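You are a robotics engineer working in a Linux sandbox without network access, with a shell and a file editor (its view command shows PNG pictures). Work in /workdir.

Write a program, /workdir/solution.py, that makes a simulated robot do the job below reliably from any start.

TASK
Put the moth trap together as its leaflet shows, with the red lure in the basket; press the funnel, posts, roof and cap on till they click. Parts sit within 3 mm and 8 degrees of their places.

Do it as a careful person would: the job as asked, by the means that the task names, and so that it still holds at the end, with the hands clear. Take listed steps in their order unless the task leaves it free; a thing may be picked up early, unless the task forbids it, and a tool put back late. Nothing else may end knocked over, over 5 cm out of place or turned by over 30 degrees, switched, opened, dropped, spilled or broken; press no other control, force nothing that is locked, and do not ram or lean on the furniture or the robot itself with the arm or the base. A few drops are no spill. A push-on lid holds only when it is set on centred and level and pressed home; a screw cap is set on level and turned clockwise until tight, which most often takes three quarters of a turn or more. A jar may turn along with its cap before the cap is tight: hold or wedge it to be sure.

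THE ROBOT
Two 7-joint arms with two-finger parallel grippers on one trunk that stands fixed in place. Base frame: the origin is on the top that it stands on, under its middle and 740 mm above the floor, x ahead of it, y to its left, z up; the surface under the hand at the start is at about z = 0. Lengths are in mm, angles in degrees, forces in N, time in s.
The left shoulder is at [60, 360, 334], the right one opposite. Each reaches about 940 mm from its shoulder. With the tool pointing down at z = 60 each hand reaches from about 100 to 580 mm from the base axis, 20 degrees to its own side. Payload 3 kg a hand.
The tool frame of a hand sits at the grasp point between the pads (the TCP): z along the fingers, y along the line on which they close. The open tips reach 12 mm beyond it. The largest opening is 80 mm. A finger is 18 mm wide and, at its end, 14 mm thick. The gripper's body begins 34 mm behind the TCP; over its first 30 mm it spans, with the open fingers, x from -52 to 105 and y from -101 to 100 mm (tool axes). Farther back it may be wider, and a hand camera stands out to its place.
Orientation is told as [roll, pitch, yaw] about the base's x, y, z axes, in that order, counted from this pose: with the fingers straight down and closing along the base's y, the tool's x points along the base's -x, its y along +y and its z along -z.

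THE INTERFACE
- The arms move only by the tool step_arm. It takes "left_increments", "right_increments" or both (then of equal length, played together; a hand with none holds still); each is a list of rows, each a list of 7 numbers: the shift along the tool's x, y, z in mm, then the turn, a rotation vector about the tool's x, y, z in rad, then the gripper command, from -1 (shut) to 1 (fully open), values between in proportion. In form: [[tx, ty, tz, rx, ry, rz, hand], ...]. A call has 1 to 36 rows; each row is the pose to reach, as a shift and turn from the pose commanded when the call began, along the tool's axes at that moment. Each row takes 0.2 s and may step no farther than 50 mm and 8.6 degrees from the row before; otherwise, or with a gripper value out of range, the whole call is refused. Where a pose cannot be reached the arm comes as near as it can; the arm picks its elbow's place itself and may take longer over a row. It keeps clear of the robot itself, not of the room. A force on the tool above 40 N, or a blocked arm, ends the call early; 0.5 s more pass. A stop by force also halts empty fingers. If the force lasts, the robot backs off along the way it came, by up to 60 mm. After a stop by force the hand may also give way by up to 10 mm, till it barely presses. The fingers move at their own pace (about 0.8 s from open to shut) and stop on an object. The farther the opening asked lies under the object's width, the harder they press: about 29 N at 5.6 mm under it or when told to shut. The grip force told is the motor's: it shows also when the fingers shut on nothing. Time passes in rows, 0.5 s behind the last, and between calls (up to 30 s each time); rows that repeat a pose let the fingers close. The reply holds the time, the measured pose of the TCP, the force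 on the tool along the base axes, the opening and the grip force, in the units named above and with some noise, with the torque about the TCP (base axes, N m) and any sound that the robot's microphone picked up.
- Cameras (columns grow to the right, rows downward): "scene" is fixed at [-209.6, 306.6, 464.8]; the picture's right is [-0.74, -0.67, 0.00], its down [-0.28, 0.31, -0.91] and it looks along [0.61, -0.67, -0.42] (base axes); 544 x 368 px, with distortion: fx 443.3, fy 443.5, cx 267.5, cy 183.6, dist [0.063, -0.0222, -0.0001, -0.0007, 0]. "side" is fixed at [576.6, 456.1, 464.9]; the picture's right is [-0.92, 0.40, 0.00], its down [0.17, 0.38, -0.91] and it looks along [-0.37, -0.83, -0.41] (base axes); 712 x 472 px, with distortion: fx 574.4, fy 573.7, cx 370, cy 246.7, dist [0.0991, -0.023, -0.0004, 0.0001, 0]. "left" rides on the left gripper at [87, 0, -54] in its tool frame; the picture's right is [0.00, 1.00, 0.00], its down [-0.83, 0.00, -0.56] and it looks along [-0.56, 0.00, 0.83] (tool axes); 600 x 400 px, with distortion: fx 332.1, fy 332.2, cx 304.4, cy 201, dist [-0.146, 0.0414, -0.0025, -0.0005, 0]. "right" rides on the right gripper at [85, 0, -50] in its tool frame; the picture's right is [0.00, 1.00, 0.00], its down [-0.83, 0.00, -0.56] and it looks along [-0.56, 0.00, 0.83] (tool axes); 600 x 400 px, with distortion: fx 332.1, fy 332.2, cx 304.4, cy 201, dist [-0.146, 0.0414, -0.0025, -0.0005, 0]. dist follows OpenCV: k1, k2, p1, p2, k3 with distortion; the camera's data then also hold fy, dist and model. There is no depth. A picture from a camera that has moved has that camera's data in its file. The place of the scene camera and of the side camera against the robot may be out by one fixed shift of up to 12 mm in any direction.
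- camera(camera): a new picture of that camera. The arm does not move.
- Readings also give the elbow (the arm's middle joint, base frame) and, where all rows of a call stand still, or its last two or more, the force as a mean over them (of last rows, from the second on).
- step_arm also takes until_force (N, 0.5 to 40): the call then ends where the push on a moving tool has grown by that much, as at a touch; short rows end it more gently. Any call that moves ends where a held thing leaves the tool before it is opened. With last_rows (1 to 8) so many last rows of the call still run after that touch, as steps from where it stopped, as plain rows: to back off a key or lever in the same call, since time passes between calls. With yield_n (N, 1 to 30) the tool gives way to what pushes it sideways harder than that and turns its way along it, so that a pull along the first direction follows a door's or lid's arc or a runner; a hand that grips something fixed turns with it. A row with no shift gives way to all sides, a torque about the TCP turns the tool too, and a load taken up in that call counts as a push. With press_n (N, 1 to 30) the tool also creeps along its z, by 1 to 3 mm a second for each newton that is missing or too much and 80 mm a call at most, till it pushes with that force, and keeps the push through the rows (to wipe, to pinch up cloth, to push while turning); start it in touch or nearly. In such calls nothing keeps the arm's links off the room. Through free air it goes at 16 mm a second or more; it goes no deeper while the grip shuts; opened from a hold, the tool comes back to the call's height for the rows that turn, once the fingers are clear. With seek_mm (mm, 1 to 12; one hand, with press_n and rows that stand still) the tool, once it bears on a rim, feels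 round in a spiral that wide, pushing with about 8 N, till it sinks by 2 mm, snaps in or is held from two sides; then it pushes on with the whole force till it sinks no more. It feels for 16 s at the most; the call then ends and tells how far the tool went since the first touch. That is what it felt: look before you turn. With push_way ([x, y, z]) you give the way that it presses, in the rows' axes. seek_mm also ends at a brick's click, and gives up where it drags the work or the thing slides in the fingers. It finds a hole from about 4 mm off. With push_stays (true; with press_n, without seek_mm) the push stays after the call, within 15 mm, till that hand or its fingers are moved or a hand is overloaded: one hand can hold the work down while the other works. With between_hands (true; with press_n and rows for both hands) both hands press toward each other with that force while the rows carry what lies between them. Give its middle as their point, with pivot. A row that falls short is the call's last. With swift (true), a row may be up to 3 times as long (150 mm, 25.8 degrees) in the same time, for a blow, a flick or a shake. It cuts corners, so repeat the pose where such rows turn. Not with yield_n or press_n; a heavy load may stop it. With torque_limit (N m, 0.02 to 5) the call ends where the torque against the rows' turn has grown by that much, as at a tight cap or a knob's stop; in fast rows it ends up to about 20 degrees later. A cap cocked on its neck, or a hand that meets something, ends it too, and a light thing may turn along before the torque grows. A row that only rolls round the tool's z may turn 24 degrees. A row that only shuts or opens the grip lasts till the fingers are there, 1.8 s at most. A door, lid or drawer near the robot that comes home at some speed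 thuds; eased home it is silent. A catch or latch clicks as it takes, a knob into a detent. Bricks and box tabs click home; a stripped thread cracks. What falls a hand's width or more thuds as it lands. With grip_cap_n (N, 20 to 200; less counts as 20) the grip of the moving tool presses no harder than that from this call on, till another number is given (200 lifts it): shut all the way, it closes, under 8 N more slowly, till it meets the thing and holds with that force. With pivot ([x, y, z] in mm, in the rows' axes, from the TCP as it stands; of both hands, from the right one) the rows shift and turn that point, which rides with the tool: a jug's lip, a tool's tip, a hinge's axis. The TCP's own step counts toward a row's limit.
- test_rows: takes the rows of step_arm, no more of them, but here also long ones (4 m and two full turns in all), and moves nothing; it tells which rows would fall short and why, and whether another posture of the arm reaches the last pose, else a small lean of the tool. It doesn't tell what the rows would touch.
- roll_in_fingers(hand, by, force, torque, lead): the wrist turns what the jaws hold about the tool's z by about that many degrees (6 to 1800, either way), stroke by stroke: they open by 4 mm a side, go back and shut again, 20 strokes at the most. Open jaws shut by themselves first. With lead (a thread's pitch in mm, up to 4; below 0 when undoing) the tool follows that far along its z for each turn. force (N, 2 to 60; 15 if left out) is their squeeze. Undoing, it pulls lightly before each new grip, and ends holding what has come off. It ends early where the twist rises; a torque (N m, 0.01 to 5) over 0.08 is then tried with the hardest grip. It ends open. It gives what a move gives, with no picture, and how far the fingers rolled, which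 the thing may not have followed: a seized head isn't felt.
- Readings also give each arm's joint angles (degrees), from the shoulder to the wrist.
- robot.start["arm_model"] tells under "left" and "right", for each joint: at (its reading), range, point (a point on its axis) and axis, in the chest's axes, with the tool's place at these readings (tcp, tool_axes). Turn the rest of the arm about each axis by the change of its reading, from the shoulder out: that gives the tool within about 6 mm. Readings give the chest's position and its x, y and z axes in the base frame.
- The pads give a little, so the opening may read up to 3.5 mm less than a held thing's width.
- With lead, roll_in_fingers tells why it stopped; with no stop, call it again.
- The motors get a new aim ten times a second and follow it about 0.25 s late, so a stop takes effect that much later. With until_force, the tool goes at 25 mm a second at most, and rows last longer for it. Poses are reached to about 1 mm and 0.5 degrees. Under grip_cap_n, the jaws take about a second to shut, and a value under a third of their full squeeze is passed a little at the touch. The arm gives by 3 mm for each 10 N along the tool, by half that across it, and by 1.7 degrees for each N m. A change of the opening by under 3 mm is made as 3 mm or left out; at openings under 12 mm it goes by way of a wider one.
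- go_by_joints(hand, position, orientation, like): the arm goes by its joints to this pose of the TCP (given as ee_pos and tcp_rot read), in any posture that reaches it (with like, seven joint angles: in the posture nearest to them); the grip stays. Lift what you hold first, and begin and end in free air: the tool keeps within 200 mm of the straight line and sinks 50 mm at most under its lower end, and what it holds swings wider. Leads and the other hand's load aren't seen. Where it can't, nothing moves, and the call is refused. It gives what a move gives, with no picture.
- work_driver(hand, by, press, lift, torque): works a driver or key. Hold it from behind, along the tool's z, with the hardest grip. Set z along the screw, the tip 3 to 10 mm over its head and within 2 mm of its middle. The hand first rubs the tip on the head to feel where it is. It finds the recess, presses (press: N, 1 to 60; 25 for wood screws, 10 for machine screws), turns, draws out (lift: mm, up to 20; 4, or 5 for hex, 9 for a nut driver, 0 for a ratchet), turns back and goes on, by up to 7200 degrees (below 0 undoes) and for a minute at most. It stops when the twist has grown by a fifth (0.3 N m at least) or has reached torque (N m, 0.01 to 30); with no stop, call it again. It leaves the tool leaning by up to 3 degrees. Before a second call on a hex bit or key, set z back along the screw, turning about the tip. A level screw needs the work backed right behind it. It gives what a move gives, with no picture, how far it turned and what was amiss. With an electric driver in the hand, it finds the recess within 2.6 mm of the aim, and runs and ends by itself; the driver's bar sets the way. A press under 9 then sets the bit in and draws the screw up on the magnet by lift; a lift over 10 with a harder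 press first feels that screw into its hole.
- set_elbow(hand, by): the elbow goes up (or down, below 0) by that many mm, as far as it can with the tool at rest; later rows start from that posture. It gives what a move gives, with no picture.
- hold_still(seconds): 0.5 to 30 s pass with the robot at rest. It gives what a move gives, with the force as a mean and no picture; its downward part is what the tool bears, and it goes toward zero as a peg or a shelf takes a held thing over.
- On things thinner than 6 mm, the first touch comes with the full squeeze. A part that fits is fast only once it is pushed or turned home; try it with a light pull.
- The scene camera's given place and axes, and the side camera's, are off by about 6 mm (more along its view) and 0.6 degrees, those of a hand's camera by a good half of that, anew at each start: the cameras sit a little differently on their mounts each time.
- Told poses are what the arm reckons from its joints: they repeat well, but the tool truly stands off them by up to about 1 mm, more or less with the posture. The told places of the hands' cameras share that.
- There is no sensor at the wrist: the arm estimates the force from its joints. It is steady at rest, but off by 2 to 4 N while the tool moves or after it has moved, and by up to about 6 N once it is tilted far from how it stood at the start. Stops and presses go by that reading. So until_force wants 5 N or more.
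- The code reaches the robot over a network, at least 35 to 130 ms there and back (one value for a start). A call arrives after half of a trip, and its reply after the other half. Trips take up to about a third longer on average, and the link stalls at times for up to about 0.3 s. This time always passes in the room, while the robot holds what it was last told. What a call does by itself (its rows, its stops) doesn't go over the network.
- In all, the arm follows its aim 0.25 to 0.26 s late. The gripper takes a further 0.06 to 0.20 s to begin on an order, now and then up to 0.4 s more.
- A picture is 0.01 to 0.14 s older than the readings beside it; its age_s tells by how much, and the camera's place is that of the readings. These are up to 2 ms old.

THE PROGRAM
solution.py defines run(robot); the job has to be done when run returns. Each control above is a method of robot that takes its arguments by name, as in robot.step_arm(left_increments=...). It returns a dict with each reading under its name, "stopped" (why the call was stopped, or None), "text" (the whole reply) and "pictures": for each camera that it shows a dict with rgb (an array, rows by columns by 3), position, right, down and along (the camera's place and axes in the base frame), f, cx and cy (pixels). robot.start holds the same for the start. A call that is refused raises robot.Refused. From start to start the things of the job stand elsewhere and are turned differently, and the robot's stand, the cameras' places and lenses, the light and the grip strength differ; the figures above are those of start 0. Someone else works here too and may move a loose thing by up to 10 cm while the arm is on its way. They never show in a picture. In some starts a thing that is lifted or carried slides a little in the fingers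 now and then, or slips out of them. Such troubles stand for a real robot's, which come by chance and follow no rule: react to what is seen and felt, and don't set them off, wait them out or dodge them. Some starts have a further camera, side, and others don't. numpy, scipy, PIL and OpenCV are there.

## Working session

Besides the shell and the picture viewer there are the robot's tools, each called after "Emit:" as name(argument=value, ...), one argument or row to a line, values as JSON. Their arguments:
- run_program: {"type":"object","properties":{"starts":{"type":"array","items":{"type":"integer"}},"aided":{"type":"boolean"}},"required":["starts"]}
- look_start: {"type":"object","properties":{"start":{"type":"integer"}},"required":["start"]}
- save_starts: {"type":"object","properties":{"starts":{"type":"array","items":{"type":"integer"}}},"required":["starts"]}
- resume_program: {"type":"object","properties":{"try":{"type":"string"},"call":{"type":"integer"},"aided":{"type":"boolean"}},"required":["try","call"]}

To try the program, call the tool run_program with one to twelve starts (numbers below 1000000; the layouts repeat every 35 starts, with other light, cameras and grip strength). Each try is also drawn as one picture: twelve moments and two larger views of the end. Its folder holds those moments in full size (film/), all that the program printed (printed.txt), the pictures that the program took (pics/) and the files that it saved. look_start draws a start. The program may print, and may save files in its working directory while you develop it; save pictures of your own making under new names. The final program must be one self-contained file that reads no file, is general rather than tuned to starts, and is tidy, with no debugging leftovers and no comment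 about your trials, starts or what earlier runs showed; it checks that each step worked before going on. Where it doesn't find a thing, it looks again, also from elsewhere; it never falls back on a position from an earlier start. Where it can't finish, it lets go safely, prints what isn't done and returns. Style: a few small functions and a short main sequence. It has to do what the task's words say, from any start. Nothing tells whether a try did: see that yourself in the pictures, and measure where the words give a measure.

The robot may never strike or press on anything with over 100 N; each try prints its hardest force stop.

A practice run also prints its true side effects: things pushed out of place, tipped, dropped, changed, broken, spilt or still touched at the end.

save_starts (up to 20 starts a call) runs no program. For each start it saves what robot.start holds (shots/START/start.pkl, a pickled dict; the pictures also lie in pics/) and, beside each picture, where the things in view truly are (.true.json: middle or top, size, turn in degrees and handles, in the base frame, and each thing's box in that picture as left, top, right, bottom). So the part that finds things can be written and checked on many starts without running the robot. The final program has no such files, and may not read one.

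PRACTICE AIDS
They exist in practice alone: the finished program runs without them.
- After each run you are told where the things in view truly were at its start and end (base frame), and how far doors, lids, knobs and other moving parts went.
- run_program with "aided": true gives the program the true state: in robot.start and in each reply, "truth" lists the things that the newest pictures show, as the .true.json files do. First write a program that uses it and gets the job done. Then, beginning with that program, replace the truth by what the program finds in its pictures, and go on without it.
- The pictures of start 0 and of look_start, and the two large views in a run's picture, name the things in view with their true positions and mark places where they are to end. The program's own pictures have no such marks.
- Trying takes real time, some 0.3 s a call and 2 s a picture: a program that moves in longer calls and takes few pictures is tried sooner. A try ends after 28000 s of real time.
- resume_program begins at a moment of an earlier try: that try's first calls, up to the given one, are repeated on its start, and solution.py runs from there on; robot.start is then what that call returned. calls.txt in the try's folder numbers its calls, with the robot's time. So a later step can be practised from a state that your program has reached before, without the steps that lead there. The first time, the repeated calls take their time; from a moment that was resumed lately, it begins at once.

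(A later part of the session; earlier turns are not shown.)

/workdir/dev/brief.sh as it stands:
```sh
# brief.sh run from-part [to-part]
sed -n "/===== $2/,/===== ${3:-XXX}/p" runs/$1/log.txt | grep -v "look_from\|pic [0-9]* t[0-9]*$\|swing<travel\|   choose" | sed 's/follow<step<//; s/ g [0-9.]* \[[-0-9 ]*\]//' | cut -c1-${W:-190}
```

```bash
cd /workdir; sed -n '/===== red lure/,/===== cap/p' runs/020_start169/log.txt | grep -v "look_from\|pic [0-9]* t[0-9]*$" | sed 's/follow<step<//' | cut -c1-200 | head -44
```

```text
===== red lure
   281.1 open_to [ 420.1 -377.7  223.1] [  0.1  35.8 -31.5] F [ 0.3 -0.9 -1.6] o 32.8 g 0.0 [ -4  -3  -6 138  13  79  16]
   plan 34.0 [  1.1   1.9  31.7 -25.1  43.4  56.3] [ 64.  -1.  -0. 172.   1.  57.   0.] False
   284.5 swing<travel<reach_round [ 276.5 -226.8  134.8] [-2.5 41.3 13. ] F [0.4 0.1 1.5] o 32.8 g 0.0 [ 14  -2  13 154   8  68   8]
   286.6 swing<travel<reach_round [ 113.7 -245.4   81.6] [-0.3 48.1 62.4] F [-0.9  1.9  2.1] o 32.8 g 0.0 [ 33  -1  31 172   2  57   0]
   close red lure 0.69 [ 2.6  1.7  0.   0.   0.  -0.3]
   288.8 close_in [ 116.1 -243.5   49.8] [ 0.4 48.  62.2] F [0.6 0.1 1.1] o 32.8 g 0.1 [ 32  10  28 170  -6  50   6]
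   close red lure 0.66 [-0.1 -0.3  0.   0.   0.   0.1]
   290.0 close_in [ 115.6 -243.5   48.8] [ 0.4 48.  62.2] F [0.5 0.5 1.4] o 32.8 g 0.0 [ 32  10  28 169  -6  50   6] right hand out of reach, approached as far as the arm can: row 2 (row 2: the arm wo
   291.4 rise [ 115.5 -243.7   81.2] [ 0.4 47.9 62.3] F [-0.5 -0.5 -0.6] o 32.8 g 0.0 [ 32  -1  31 171   2  57   0]
   plan 36.0 [ 2.5  0.7 30.8 -7.9 59.6 13.6] [ 39.   8.   0. 167.  21.  65.   2.] False
   refused [ 39.   8.   0. 167.  21.  65.   2.] [25.8]
   294.1 follow<swing<travel [ 112.2 -244.7   81.3] [ 2.6 51.2 50.5] F [ 0.6 -0.8  0.2] o 32.8 g 0.1 [ 29   2  27 170   7  59   0] right hand out of reach, approached as far as the arm can: row 5 (row
   strayed [ 39.   8.   0. 167.  21.  65.   2.]
   refused [ 39.   8.   0. 167.  21.  65.   2.] [25.8]
   295.3 follow<swing<travel [ 112.2 -244.8   81.3] [ 2.6 51.2 50. ] F [ 0.5 -0.8 -0.2] o 32.8 g 0.0 [ 28   2  27 170   8  59   0] right hand out of reach, approached as far as the arm can: row 2 (row
   strayed [ 39.   8.   0. 167.  21.  65.   2.]
   refused [ 39.   8.   0. 167.  21.  65.   2.] [25.8]
   296.4 follow<swing<travel [ 112.2 -244.8   81.3] [ 2.6 51.2 50. ] F [ 0.5 -0.8 -0.2] o 32.8 g 0.1 [ 28   2  27 170   8  59   0] right hand out of reach, approached as far as the arm can: row 2 (row
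   strayed [ 39.   8.   0. 167.  21.  65.   2.]
   refused [ 39.   8.   0. 167.  21.  65.   2.] [25.8]
   297.4 follow<swing<travel [ 112.2 -244.8   81.3] [ 2.6 51.2 50. ] F [ 0.7 -0.8 -0.1] o 32.8 g 0.2 [ 28   2  27 170   8  59   0] right hand out of reach, approached as far as the arm can: row 2 (row
   strayed [ 39.   8.   0. 167.  21.  65.   2.]
   refused [ 39.   8.   0. 167.  21.  65.   2.] [25.8]
   298.5 follow<swing<travel [ 112.2 -244.8   81.3] [ 2.6 51.2 50. ] F [ 0.5 -0.9 -0.2] o 32.8 g 0.1 [ 28   2  27 170   8  59   0] right hand out of reach, approached as far as the arm can: row 2 (row
   strayed [ 39.   8.   0. 167.  21.  65.   2.]
   refused [ 39.   8.   0. 167.  21.  65.   2.] [25.8]
   299.5 follow<swing<travel [ 112.2 -244.8   81.3] [ 2.6 51.2 50. ] F [ 0.5 -0.9 -0.1] o 32.8 g 0.0 [ 28   2  27 170   8  59   0] right hand out of reach, approached as far as the arm can: row 2 (row
   strayed [ 39.   8.   0. 167.  21.  65.   2.]
   plan 37.0 [  0.6   2.2  31.7 -31.3  40.8  70.3] [ 30.  -1.  41. 171.  -5.  57.  -2.] False
   301.9 swing<travel<reach_round [ 116.1 -243.8   81.9] [ 0.3 47.9 77.8] F [-1.4  0.9  0.3] o 32.8 g 0.0 [ 36  -1  35 172  -5  57  -2]
   close red lure 0.74 [-0.   0.6  0.   0.   0.  -0.1]
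   304.1 close_in [ 115.5 -243.5   49.3] [-0.1 48.3 76.9] F [-1.4 -0.3  0.8] o 32.8 g 0.0 [ 29  11  36 169 -17  52   8]
   close red lure 0.65 [ 0.5 -0.2  0.   0.   0.  -0.2]
   305.2 close_in [ 115.2 -243.4   48.5] [-0.1 48.2 76.9] F [-1.  -0.4  0.8] o 32.8 g 0.0 [ 29  11  36 169 -18  52   8] right hand out of reach, approached as far as the arm can: row 2 (row 2: the arm
   306.6 rise [ 114.7 -243.7   82.3] [-0.1 48.2 76.9] F [-0.9 -0.4 -0.2] o 32.8 g 0.2 [ 30  -1  41 171  -5  57  -2]
   plan 41.0 [  0.    2.2  31.7 -37.5  37.5  84.2] [106.  -1. -29. 172. -14.  57.  -2.] False
   309.6 swing<travel<reach_round [ 116.  -243.5   82.6] [-0.5 47.9 84.1] F [-1.1 -0.1  0. ] o 32.8 g 0.1 [ 61  -1  13 172  -9  57  -2]
   refused [106.  -1. -29. 172. -14.  57.  -2.] [26.1]
   313.2 follow<swing<travel [ 115.5 -243.2   82.1] [ 0.  48.1 91.2] F [-0.3  0.1 -0.6] o 32.8 g 0.0 [ 62  -1  15 172 -12  57  -3]
   close red lure 0.73 [0.1 0.1 0.  0.  0.  0.1]
   314.2 close_in [ 115.3 -243.3   81.2] [ 0.  48.1 91.2] F [-0.1  0.  -0.8] o 32.8 g 0.1 [ 62  -1  15 172 -12  57  -3] right hand out of reach, approached as far as the arm can: row 1 (row 1: the arm
   plan 42.0 [  1.9   1.1  31.7 -12.6  46.9  28.2] [ 78.  -2. -29. 173.  14.  56.   4.] False
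   316.7 swing<travel<reach_round [ 130.1 -199.7   82.3] [ 5.2 39.9 77.4] F [-1.8 -1.1  0.2] o 32.8 g 0.0 [ 57  -2  10 168  -1  53  -7]
```

```bash
cd /workdir && wc -l dev/p*.py && cat dev/build.sh dev/final.sh
```

```text
  206 dev/p1.py
  185 dev/p2.py
  166 dev/p3.py
   91 dev/p4.py
  675 dev/p5.py
  480 dev/p5_old.py
 1803 total
cd /workdir; cat dev/p1.py dev/p2.py dev/p3.py dev/p4.py dev/p5.py dev/devhooks.py > solution.py; [ -n "$1" ] && echo "DROP=$1" >> solution.py; python3 -m py_compile solution.py
cd /workdir; cat dev/p1.py dev/p2.py dev/p3.py dev/p4.py dev/p5.py | grep -v "#dev$" > ${1:-solution.py}; python3 -m py_compile ${1:-solution.py}
```

```bash
cd /workdir && cat dev/p1.py dev/p2.py
```

```text
"""Puts the moth trap together with the right arm, guided by its hand camera and its sense of force.

Lengths are in mm and angles in degrees. A pose is a 4 x 4 matrix in the base frame.
"""
from itertools import product

import cv2
import numpy as np
from scipy.ndimage import distance_transform_edt
from scipy.sparse.csgraph import dijkstra
from scipy.spatial.transform import Rotation


class Trouble(Exception):
    """A step did not work."""


class Lost(Trouble):
    """The held part is no longer in the fingers."""


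# ---------------------------------------------------------------- poses and kinematics

def spin(axis, angle):
    """Rotation matrices about axis 0, 1 or 2, for one angle or an array of them."""
    angle = np.radians(angle)
    i, j = (axis + 1) % 3, (axis + 2) % 3
    m = np.zeros(np.shape(angle) + (3, 3))
    m[..., axis, axis] = 1
    m[..., i, i] = m[..., j, j] = np.cos(angle)
    m[..., j, i], m[..., i, j] = np.sin(angle), -np.sin(angle)
    return m


def frame(place=(0, 0, 0), turn=np.eye(3)):
    pose = np.eye(4)
    pose[:3, :3], pose[:3, 3] = turn, place
    return pose


def nudge(change):
    """The pose for a small shift and a turn, given as six numbers."""
    return frame(change[:3], Rotation.from_rotvec(np.radians(change[3:])).as_matrix())


def carry(pose, points):
    return np.asarray(points) @ pose[:3, :3].T + pose[:3, 3]


def raised(pose, height):
    return frame((0, 0, height)) @ pose


def tilt_of(pose):
    return np.degrees(np.arccos(np.clip(pose[2, 2], -1, 1)))


def yaw_of(pose):
    return np.degrees(np.arctan2(pose[1, 0], pose[0, 0]))


def lying(pose):
    return 45 < tilt_of(pose) < 160


def slid(pose, toward):
    """A pose, shifted along the table and turned about the upright so that it comes nearest to another."""
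    return frame((*toward[:2, 3], pose[2, 3]), spin(2, yaw_of(toward @ np.linalg.inv(pose))) @ pose[:3, :3])


DOWN = np.diag([-1.0, 1.0, -1.0])


def tool_pose(place, yaw=0, pitch=0, roll=0):
    return frame(place, spin(2, yaw) @ spin(1, pitch) @ spin(0, roll) @ DOWN)


SHOULDER = np.array([60.0, -360.0, 334.0])
UPPER_ARM, FOREARM, HAND = np.array([82.5, 0, 316]), np.array([-82.5, 0, 384]), np.array([-88.0, 0, 207])
LIMITS = np.array([[-164, -99, -164, 6, -164, -33, -209], [164, 99, 164, 174, 164, 179, 119]])


def links(q):
    """(origin, axes) of the seven links at joint angles q; the last is the tool."""
    axes = [spin(2, q[..., 0])]
    for joint in range(1, 7):
        axes.append(axes[-1] @ spin(2 - joint % 2, q[..., joint]))
    elbow = SHOULDER + axes[2] @ UPPER_ARM
    wrist = elbow + axes[3] @ FOREARM
    shoulder = np.broadcast_to(SHOULDER, elbow.shape)
    return list(zip((shoulder, shoulder, elbow, elbow, wrist, wrist, wrist + axes[5] @ HAND), axes))


def slack(q):
    """How far the joints are from their nearest limit."""
    return np.minimum(q - LIMITS[0], LIMITS[1] - q).min(-1)


def dexterity(q):
    """How far the arm is from a singular posture, where it neither moves nor feels well."""
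    origins, axes = zip(*links(q))
    origins, axes = np.array(origins)[[0, 0, 0, 3, 4, 4, 6]], np.array([m[..., 2 - joint % 2] for joint, m in enumerate(axes)])
    jacobian = np.concatenate([np.cross(axes, origins[-1] - origins) / 300, axes], -1)
    return np.linalg.svd(np.moveaxis(jacobian, 0, -1), compute_uv=False)[..., -1]


def elbow_lean(q):
    return np.sin(np.radians(q[:, 1])) * np.sin(np.radians(q[:, 2]))


def postures(pose, step=3.0):
    """The joint angles that reach a tool pose: for every step of the last joint, and with the elbow upright."""
    q = solve_joints(pose, np.arange(LIMITS[0, 6], LIMITS[1, 6], step))
    lean = elbow_lean(q[:len(q) // 2])
    at = np.flatnonzero(lean[:-1] * lean[1:] < 0)
    q = np.r_[q, solve_joints(pose, q[at, 6] + step * lean[at] / (lean[at] - lean[at + 1]))]
    return q[slack(q) > 1]


def solve_joints(pose, q7):
    """The four sets of joint angles, or NaN, that reach a tool pose for each angle of the last joint."""
    q7 = np.tile(q7, 2)
    link6 = pose[:3, :3] @ spin(2, -q7)
    reach = pose[:3, 3] - link6 @ HAND - SHOULDER
    a, b = np.linalg.norm(UPPER_ARM), np.linalg.norm(FOREARM)
    with np.errstate(invalid="ignore"):
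        bend = np.arccos(((reach ** 2).sum(1) - a * a - b * b) / (2 * a * b))
        q4 = np.degrees(bend + np.arccos(UPPER_ARM @ FOREARM / (a * b)))
        in4, in6 = spin(1, -q4) @ UPPER_ARM + FOREARM, np.einsum("nji,nj->ni", link6, reach)
        q5 = np.degrees(np.arcsin(-in6[:, 1] / in4[:, 0]))
    q5[len(q5) // 2:] = -q5[len(q5) // 2:] % 360 - 180
    q6 = np.arctan2(np.cos(np.radians(q5)) * in4[:, 0], in4[:, 2]) - np.arctan2(in6[:, 0], in6[:, 2])
    q6 = (np.degrees(q6) + 90) % 360 - 90
    m = link6 @ spin(1, -q6) @ spin(2, -q5) @ spin(1, -q4)
    return np.concatenate([np.c_[np.degrees(np.arctan2(s * m[:, 1, 2], s * m[:, 0, 2])),
                                 np.degrees(s * np.arccos(m[:, 2, 2].clip(-1, 1))),
                                 np.degrees(np.arctan2(s * m[:, 2, 1], -s * m[:, 2, 0])), q4, q5, q6, q7]
                           for s in (1, -1)])


# ---------------------------------------------------------------- keeping clear

# Balls (x, y, z, radius) that cover each link, in its own axes.
LINK_BALLS = [
    [(0, -70, 0, 60), (0, -25, -40, 58), (0, 0, -120, 58), (0, 0, -170, 58)],
    [(0, 70, 0, 60), (0, 25, 40, 58), (0, 0, 120, 58), (0, 0, 180, 58)],
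    [(-82, 0, -70, 56), (0, 55, 0, 56)],
    [(0, -55, 0, 56), (-82, 0, 80, 58)],
    [(0, 0, -220, 58), (0, 45, -175, 50), (0, 82, -120, 34), (0, 90, -70, 36), (0, 80, 0, 52)],
    [(0, 0, 0, 52), (-45, 0, 0, 50), (-88, 0, -30, 50), (-88, 0, 25, 48)],
    [(0, 0, -130, 46), (0, -65, -122, 28), (87, 0, -58, 24), (50, 0, -78, 14), (-36, 0, -66, 22)]
    + [(0, y, z, r) for y in range(-80, 81, 32) for z, r in ((-56, 23), (-92, 29))],
]
# The wider berth that the controller keeps between the hand's ends and the robot's body.
HAND_GUARD = [(0, y, z, r) for y in (-80, 80) for z, r in ((-56, 55), (-92, 61))]
# Upright cylinders (x, y, radius, top) of the robot's fixed parts: both bases and the mast's foot.
STAND = [(60, -360, 74, 70), (60, -360, 62, 150), (0, -360, 92, 100), (30, 360, 130, 420), (-10, 0, 62, 100)]
MAST = [(-20 - 0.27 * z, 0, z, 36) for z in range(100, 800, 40)]
LEAFLET_LEAN, LEAFLET_TO_WALL = 0.5, 195


def place_balls(origin, axes, balls):
    balls = np.array(balls, float)
    centres = origin[:, None] + np.einsum("nij,kj->nki", axes, balls[:, :3])
    return np.concatenate([centres, np.broadcast_to(balls[:, 3:], centres.shape[:2] + (1,))], 2)


def gaps_to(cylinders, balls):
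    """How far balls (x, y, z, radius) are from the nearest of these upright cylinders (x, y, radius, top)."""
    (x, y, z, r), (cx, cy, radius, top) = np.moveaxis(np.array(balls)[..., None], -2, 0), np.transpose(STAND + cylinders)
    out, over = np.hypot(x - cx, y - cy) - radius, z - top
    return (np.hypot(out.clip(0), over.clip(0)) + np.maximum(out, over).clip(None, 0) - r).min(-1)


def finger_balls(opening):
    return [(0, side * (opening / 2 + y), z, r) for side in (-1, 1) for y, z, r in ((7, 3, 9), (10, -12, 12), (14, -26, 13))]


CELL = 3.0
TABLE = np.stack(np.meshgrid(np.arange(-45, 620, CELL), np.arange(-800, 420, CELL), 0.0, indexing="ij"), -1)[:, :, 0]
TABLE_X, TABLE_Y = TABLE[:, 0, 0], TABLE[0, :, 1]
COARSE = TABLE[::3, ::3]


class Room:
    """What the arm keeps clear of: the side wall at a y, the leaflet with its foot at an x, and heights on the coarse grid."""

    def __init__(self, wall, leaflet, heights):
        self.wall, self.leaflet, self.heights = wall, leaflet, heights
        free = np.arange(0, 400, 3 * CELL) >= heights[..., None]
        free[0, -1, 0] = False
        self.to_clutter = 3 * CELL * (distance_transform_edt(free) - 0.5)

    def clearance(self, q, obstacles, hand_balls, floor=0):
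        """The smallest gap between the arm, with these further balls on its hand, and the room or itself."""
        chain = links(q)
        placed = [place_balls(*link, balls) for link, balls in zip(chain, LINK_BALLS[:6] + [LINK_BALLS[6] + hand_balls])]
        balls = np.concatenate(placed[2:], 1)
        x, y, z, r = np.moveaxis(balls, 2, 0)
        cells = np.int32((balls[..., :3] - COARSE[0, 0]) / (3 * CELL) + 0.5).clip(0, np.array(self.to_clutter.shape) - 1)
        gaps = [z - floor, y - self.wall, (self.leaflet + LEAFLET_LEAN * z - x) / np.hypot(1, LEAFLET_LEAN),
                self.leaflet + LEAFLET_TO_WALL - x, self.to_clutter[tuple(np.moveaxis(cells, 2, 0))]]
        far = np.concatenate(placed[4:] + [place_balls(*chain[6], HAND_GUARD)], 1)[:, :, None]
        near = np.concatenate(placed[:2] + [np.broadcast_to(MAST, (len(q), len(MAST), 4))], 1)[:, None]
        own = np.linalg.norm(far[..., :3] - near[..., :3], axis=3) - far[..., 3] - near[..., 3]
        return np.minimum(np.minimum(np.min(gaps, 0) - r, gaps_to(obstacles, balls)).min(1), own.min((1, 2)) - 10)


JOINT_COST = np.array([1, 1.2, 0.7, 1.2, 0.5, 0.5, 0.2])


def route(start, goal, clearance, rng, margin=25):
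    """Joint waypoints from start to goal along which the arm keeps the margin, save near the two ends."""
    ends = np.array([start, goal])
    end_gaps = clearance(ends) - 2

    def free(q):
        from_ends = np.linalg.norm((q[:, None] - ends) * JOINT_COST, axis=2)
        upright = links(q)[-1][1][:, 2, 2] < max(-0.5, links(ends)[-1][1][:, 2, 2].max() + 0.1)
        return upright & (clearance(q) >= np.minimum(margin, (end_gaps + 0.4 * from_ends).min(1)))

    def passable(a, b):
        return free(np.linspace(a, b, 3 + int(np.abs((b - a) * JOINT_COST).max() / 2))).all()

    if passable(start, goal):
        return [goal]
    share = rng.uniform(-0.3, 1.3, (900, 1)).clip(0, 1)
    nodes = start + share * (goal - start) + rng.normal(size=(900, 7)) * rng.uniform(3, 30, (900, 1))
    nodes = nodes[slack(nodes) > 3]
    nodes = np.concatenate([ends, nodes[free(nodes)][:220]])
    cost = np.linalg.norm((nodes[:, None] - nodes) * JOINT_COST, axis=2) + 8
    cost += cost ** 2 / 400
    checked = set()
    for _ in range(1200):
        length, before = dijkstra(cost, indices=1, return_predecessors=True)
        if np.isinf(length[0]):
            break
        path = [0]
        while path[-1] != 1:
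            path.append(before[path[-1]])
        for i, j in set(zip(path, path[1:])) - checked:
            checked.add((i, j))
            if not passable(nodes[i], nodes[j]):
                cost[i, j] = cost[j, i] = np.inf
                break
        else:
            return list(nodes[path[1:]])
    return None


# ---------------------------------------------------------------- the arm

class Arm:
    """The right arm: where it is, what it carries, and its moves."""

    def __init__(self, robot, obstacles):
        self.robot, self.obstacles, self.rng = robot, obstacles, np.random.default_rng(0)
        self.room = Room(SHOULDER[1] - 170, 460, np.where(COARSE[..., 0] > 200, 160, 0))
        self.load, self.held_width, self.grip, self.heard, self.shunned = [], 0, 1.0, "", []
        self.take(robot.start)

    def take(self, reply):
        roll, pitch, yaw = reply["right_tcp_rot"]
        self.pose = tool_pose(reply["right_ee_pos"], yaw, pitch, roll)
        self.q, self.opening = np.array(reply["right_joint angles"]), reply["right_opening"]
        self.stopped = reply["stopped"]
        self.heard += reply["text"]
        TRACE(self, reply)  #dev
        if self.load and self.grip < -0.99 and ("left the tool" in reply["text"] or self.opening < self.held_width - 4):
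            raise Lost("the part slipped out of the fingers")

    def clearance(self, q):
        return self.room.clearance(q, self.obstacles(), finger_balls(self.opening) + self.load)

    def rate(self, pose, rise=0, fingers=None):
        """What it costs to work at a tool pose, and the joint angles for that pose raised by rise.

        Fingers is the opening and the obstacles that the fingers have to keep clear of at the pose itself.
        """
        if fingers and gaps_to(fingers[1], [(*carry(pose, ball[:3]), ball[3]) for ball in finger_balls(fingers[0])]).min() < -2:
            return np.inf, None
        low, high = postures(pose), postures(raised(pose, rise))
        if not len(low) or not len(high):
            return np.inf, None
        high = high[np.abs(low[:, None] - high).sum(2).argmin(1)]
        cost = (2 * (8 - np.minimum(slack(low), slack(high))).clip(0) + 60 * np.abs(elbow_lean(low)) + 20 * (np.abs(low[:, 4]) > 90)
                + 0.03 * (np.abs(high - self.q) * JOINT_COST).sum(1) + 3 * (np.abs(low - high).max(1) - 30).clip(0))
        for q in self.shunned:
            cost += 25 * (np.abs(high - q).max(1) < 20)
        few = np.argsort(cost)[:30]
        low, high, cost = low[few], high[few], cost[few]
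        gap = np.minimum(self.room.clearance(low, self.obstacles(), []), self.clearance(high) + 5)
        if fingers:
            gap = np.minimum(gap, self.room.clearance(low, fingers[1], finger_balls(fingers[0]), -50) + 12)
        cost += 150 * (0.22 - dexterity(low)).clip(0) + 0.7 * (22 - gap).clip(0) + 4 * (10 - gap).clip(0)
        self.why = gap[cost.argmin()], dexterity(low)[cost.argmin()]  #dev
        return (cost.min(), high[cost.argmin()]) if gap[cost.argmin()] > -3 else (np.inf, None)

    def cheapest(self, options, rise=0, fingers=None):
        """Of (pose, cost) options, the whole cost of the best one, its index, and the joint angles over it."""
        best = (np.inf, None, None)
        for index, (pose, extra) in sorted(enumerate(options), key=lambda option: option[1][1]):
            if best[0] > extra + 3:
                cost, q = self.rate(pose, rise, fingers)
                if cost + extra < best[0]:
                    best = (cost + extra, index, q)
                    self.best_why = self.why  #dev
        return best

    def approach(self, options, rise=0, fingers=None):
        """Goes over the best of these (pose, cost) options and tells its index."""
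        for _ in range(3):
            cost, index, q = self.cheapest(options, rise, fingers)
            if q is None:
                break
            LOG("   choose", round(cost), "gap, dex", np.round(self.best_why, 2).tolist(), q.round())  #dev
            if self.travel(q):
                return index
            self.shunned.append(q)
        raise Trouble("the arm cannot get there without touching something")

    def travel(self, goal):
        """Goes to these joint angles, round whatever is in the way; tells whether the arm has got there."""
        for margin in (20, 20, 15, 15, 10, 10):
            waypoints = route(self.q, goal, self.clearance, self.rng, margin)
            if waypoints is not None and all(self.swing(q) for q in waypoints):
                return True
        return False

    def swing(self, goal):
        """Turns the joints evenly to these angles; tells whether the arm has followed."""
        pieces = 1 + int(np.abs((goal - self.q) * JOINT_COST).max() / 45)
        for q in np.linspace(self.q, goal, pieces + 1)[1:]:
            place, axes = links(q)[-1]
            angles = Rotation.from_matrix(axes @ DOWN).as_euler("xyz", degrees=True)
            try:
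                self.take(self.robot.go_by_joints(hand="right", position=place.tolist(),
                                                  orientation=angles.tolist(), like=q.tolist()))
            except self.robot.Refused:
                LOG("   refused", q.round(), self.clearance(q[None]))  #dev
                between = np.linspace(self.q, q, 3 + min(33, int(np.abs(q - self.q).sum() / 7)))[1:]
                self.follow([frame(*links(step)[-1]) for step in between])
            if self.stopped:
                raise Trouble("the arm was stopped on its way")
            if max(np.linalg.norm(a[0] - b[0]) for a, b in zip(links(q), links(self.q))) > 50 or abs(q[4] - self.q[4]) > 60:
                LOG("   strayed", q.round())  #dev
                return False
        return True

    def follow(self, poses, **options):
        """Takes the tool through poses that lie close to each other, one in each row."""
        changes = np.linalg.inv(self.pose) @ poses
        rows = np.c_[changes[:, :3, 3], Rotation.from_matrix(changes[:, :3, :3]).as_rotvec(), np.full(len(poses), self.grip)]
        try:
            self.take(self.robot.step_arm(right_increments=rows.tolist(), **options))
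        except self.robot.Refused as why:
            raise Trouble("a move was refused") from why

    def step(self, goal, pace=15, wait=0, **options):
        """Moves the tool straight to a pose, by pace mm a row, and stays for wait rows."""
        change = np.linalg.inv(self.pose) @ goal
        change = np.r_[change[:3, 3], Rotation.from_matrix(change[:3, :3]).as_rotvec(degrees=True)]
        count = 1 + int(max(np.linalg.norm(change[:3]) / pace, np.linalg.norm(change[3:]) / 6))
        shares = np.r_[np.linspace(0, 1, min(count, 36 - wait) + 1)[1:], np.ones(wait)]
        self.follow([self.pose @ nudge(share * change) for share in shares], **options)

    def miss(self, goal):
        return np.linalg.norm(self.pose[:3, 3] - goal[:3, 3])

    def press(self, force, **options):
        """Pushes straight down for two seconds."""
        self.step(self.pose, wait=10, press_n=force, push_way=(-self.pose[2, :3]).tolist(), **options)

    def clicked(self):
        return "snap" in self.heard or "click" in self.heard

    def open_to(self, width):
        self.grip = float(np.clip(width / 40 - 1, -1, 1))
        self.step(self.pose)


def park_left_arm(robot):
    """Lifts the left hand and takes it to its own side."""
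    reply = robot.start
    for goal in ([*reply["left_ee_pos"][:2], 450], [400, 380, 480]):
        roll, pitch, yaw = reply["left_tcp_rot"]
        shift = carry(np.linalg.inv(tool_pose(reply["left_ee_pos"], yaw, pitch, roll)), goal)
        shares = np.linspace(0, 1, 2 + int(np.linalg.norm(shift) / 40))[1:]
        reply = robot.step_arm(left_increments=[[*(share * shift).tolist(), 0, 0, 0, 1] for share in shares])
    if reply["left_ee_pos"][1] < 250:
        raise Trouble("the left arm does not get out of the way")
```

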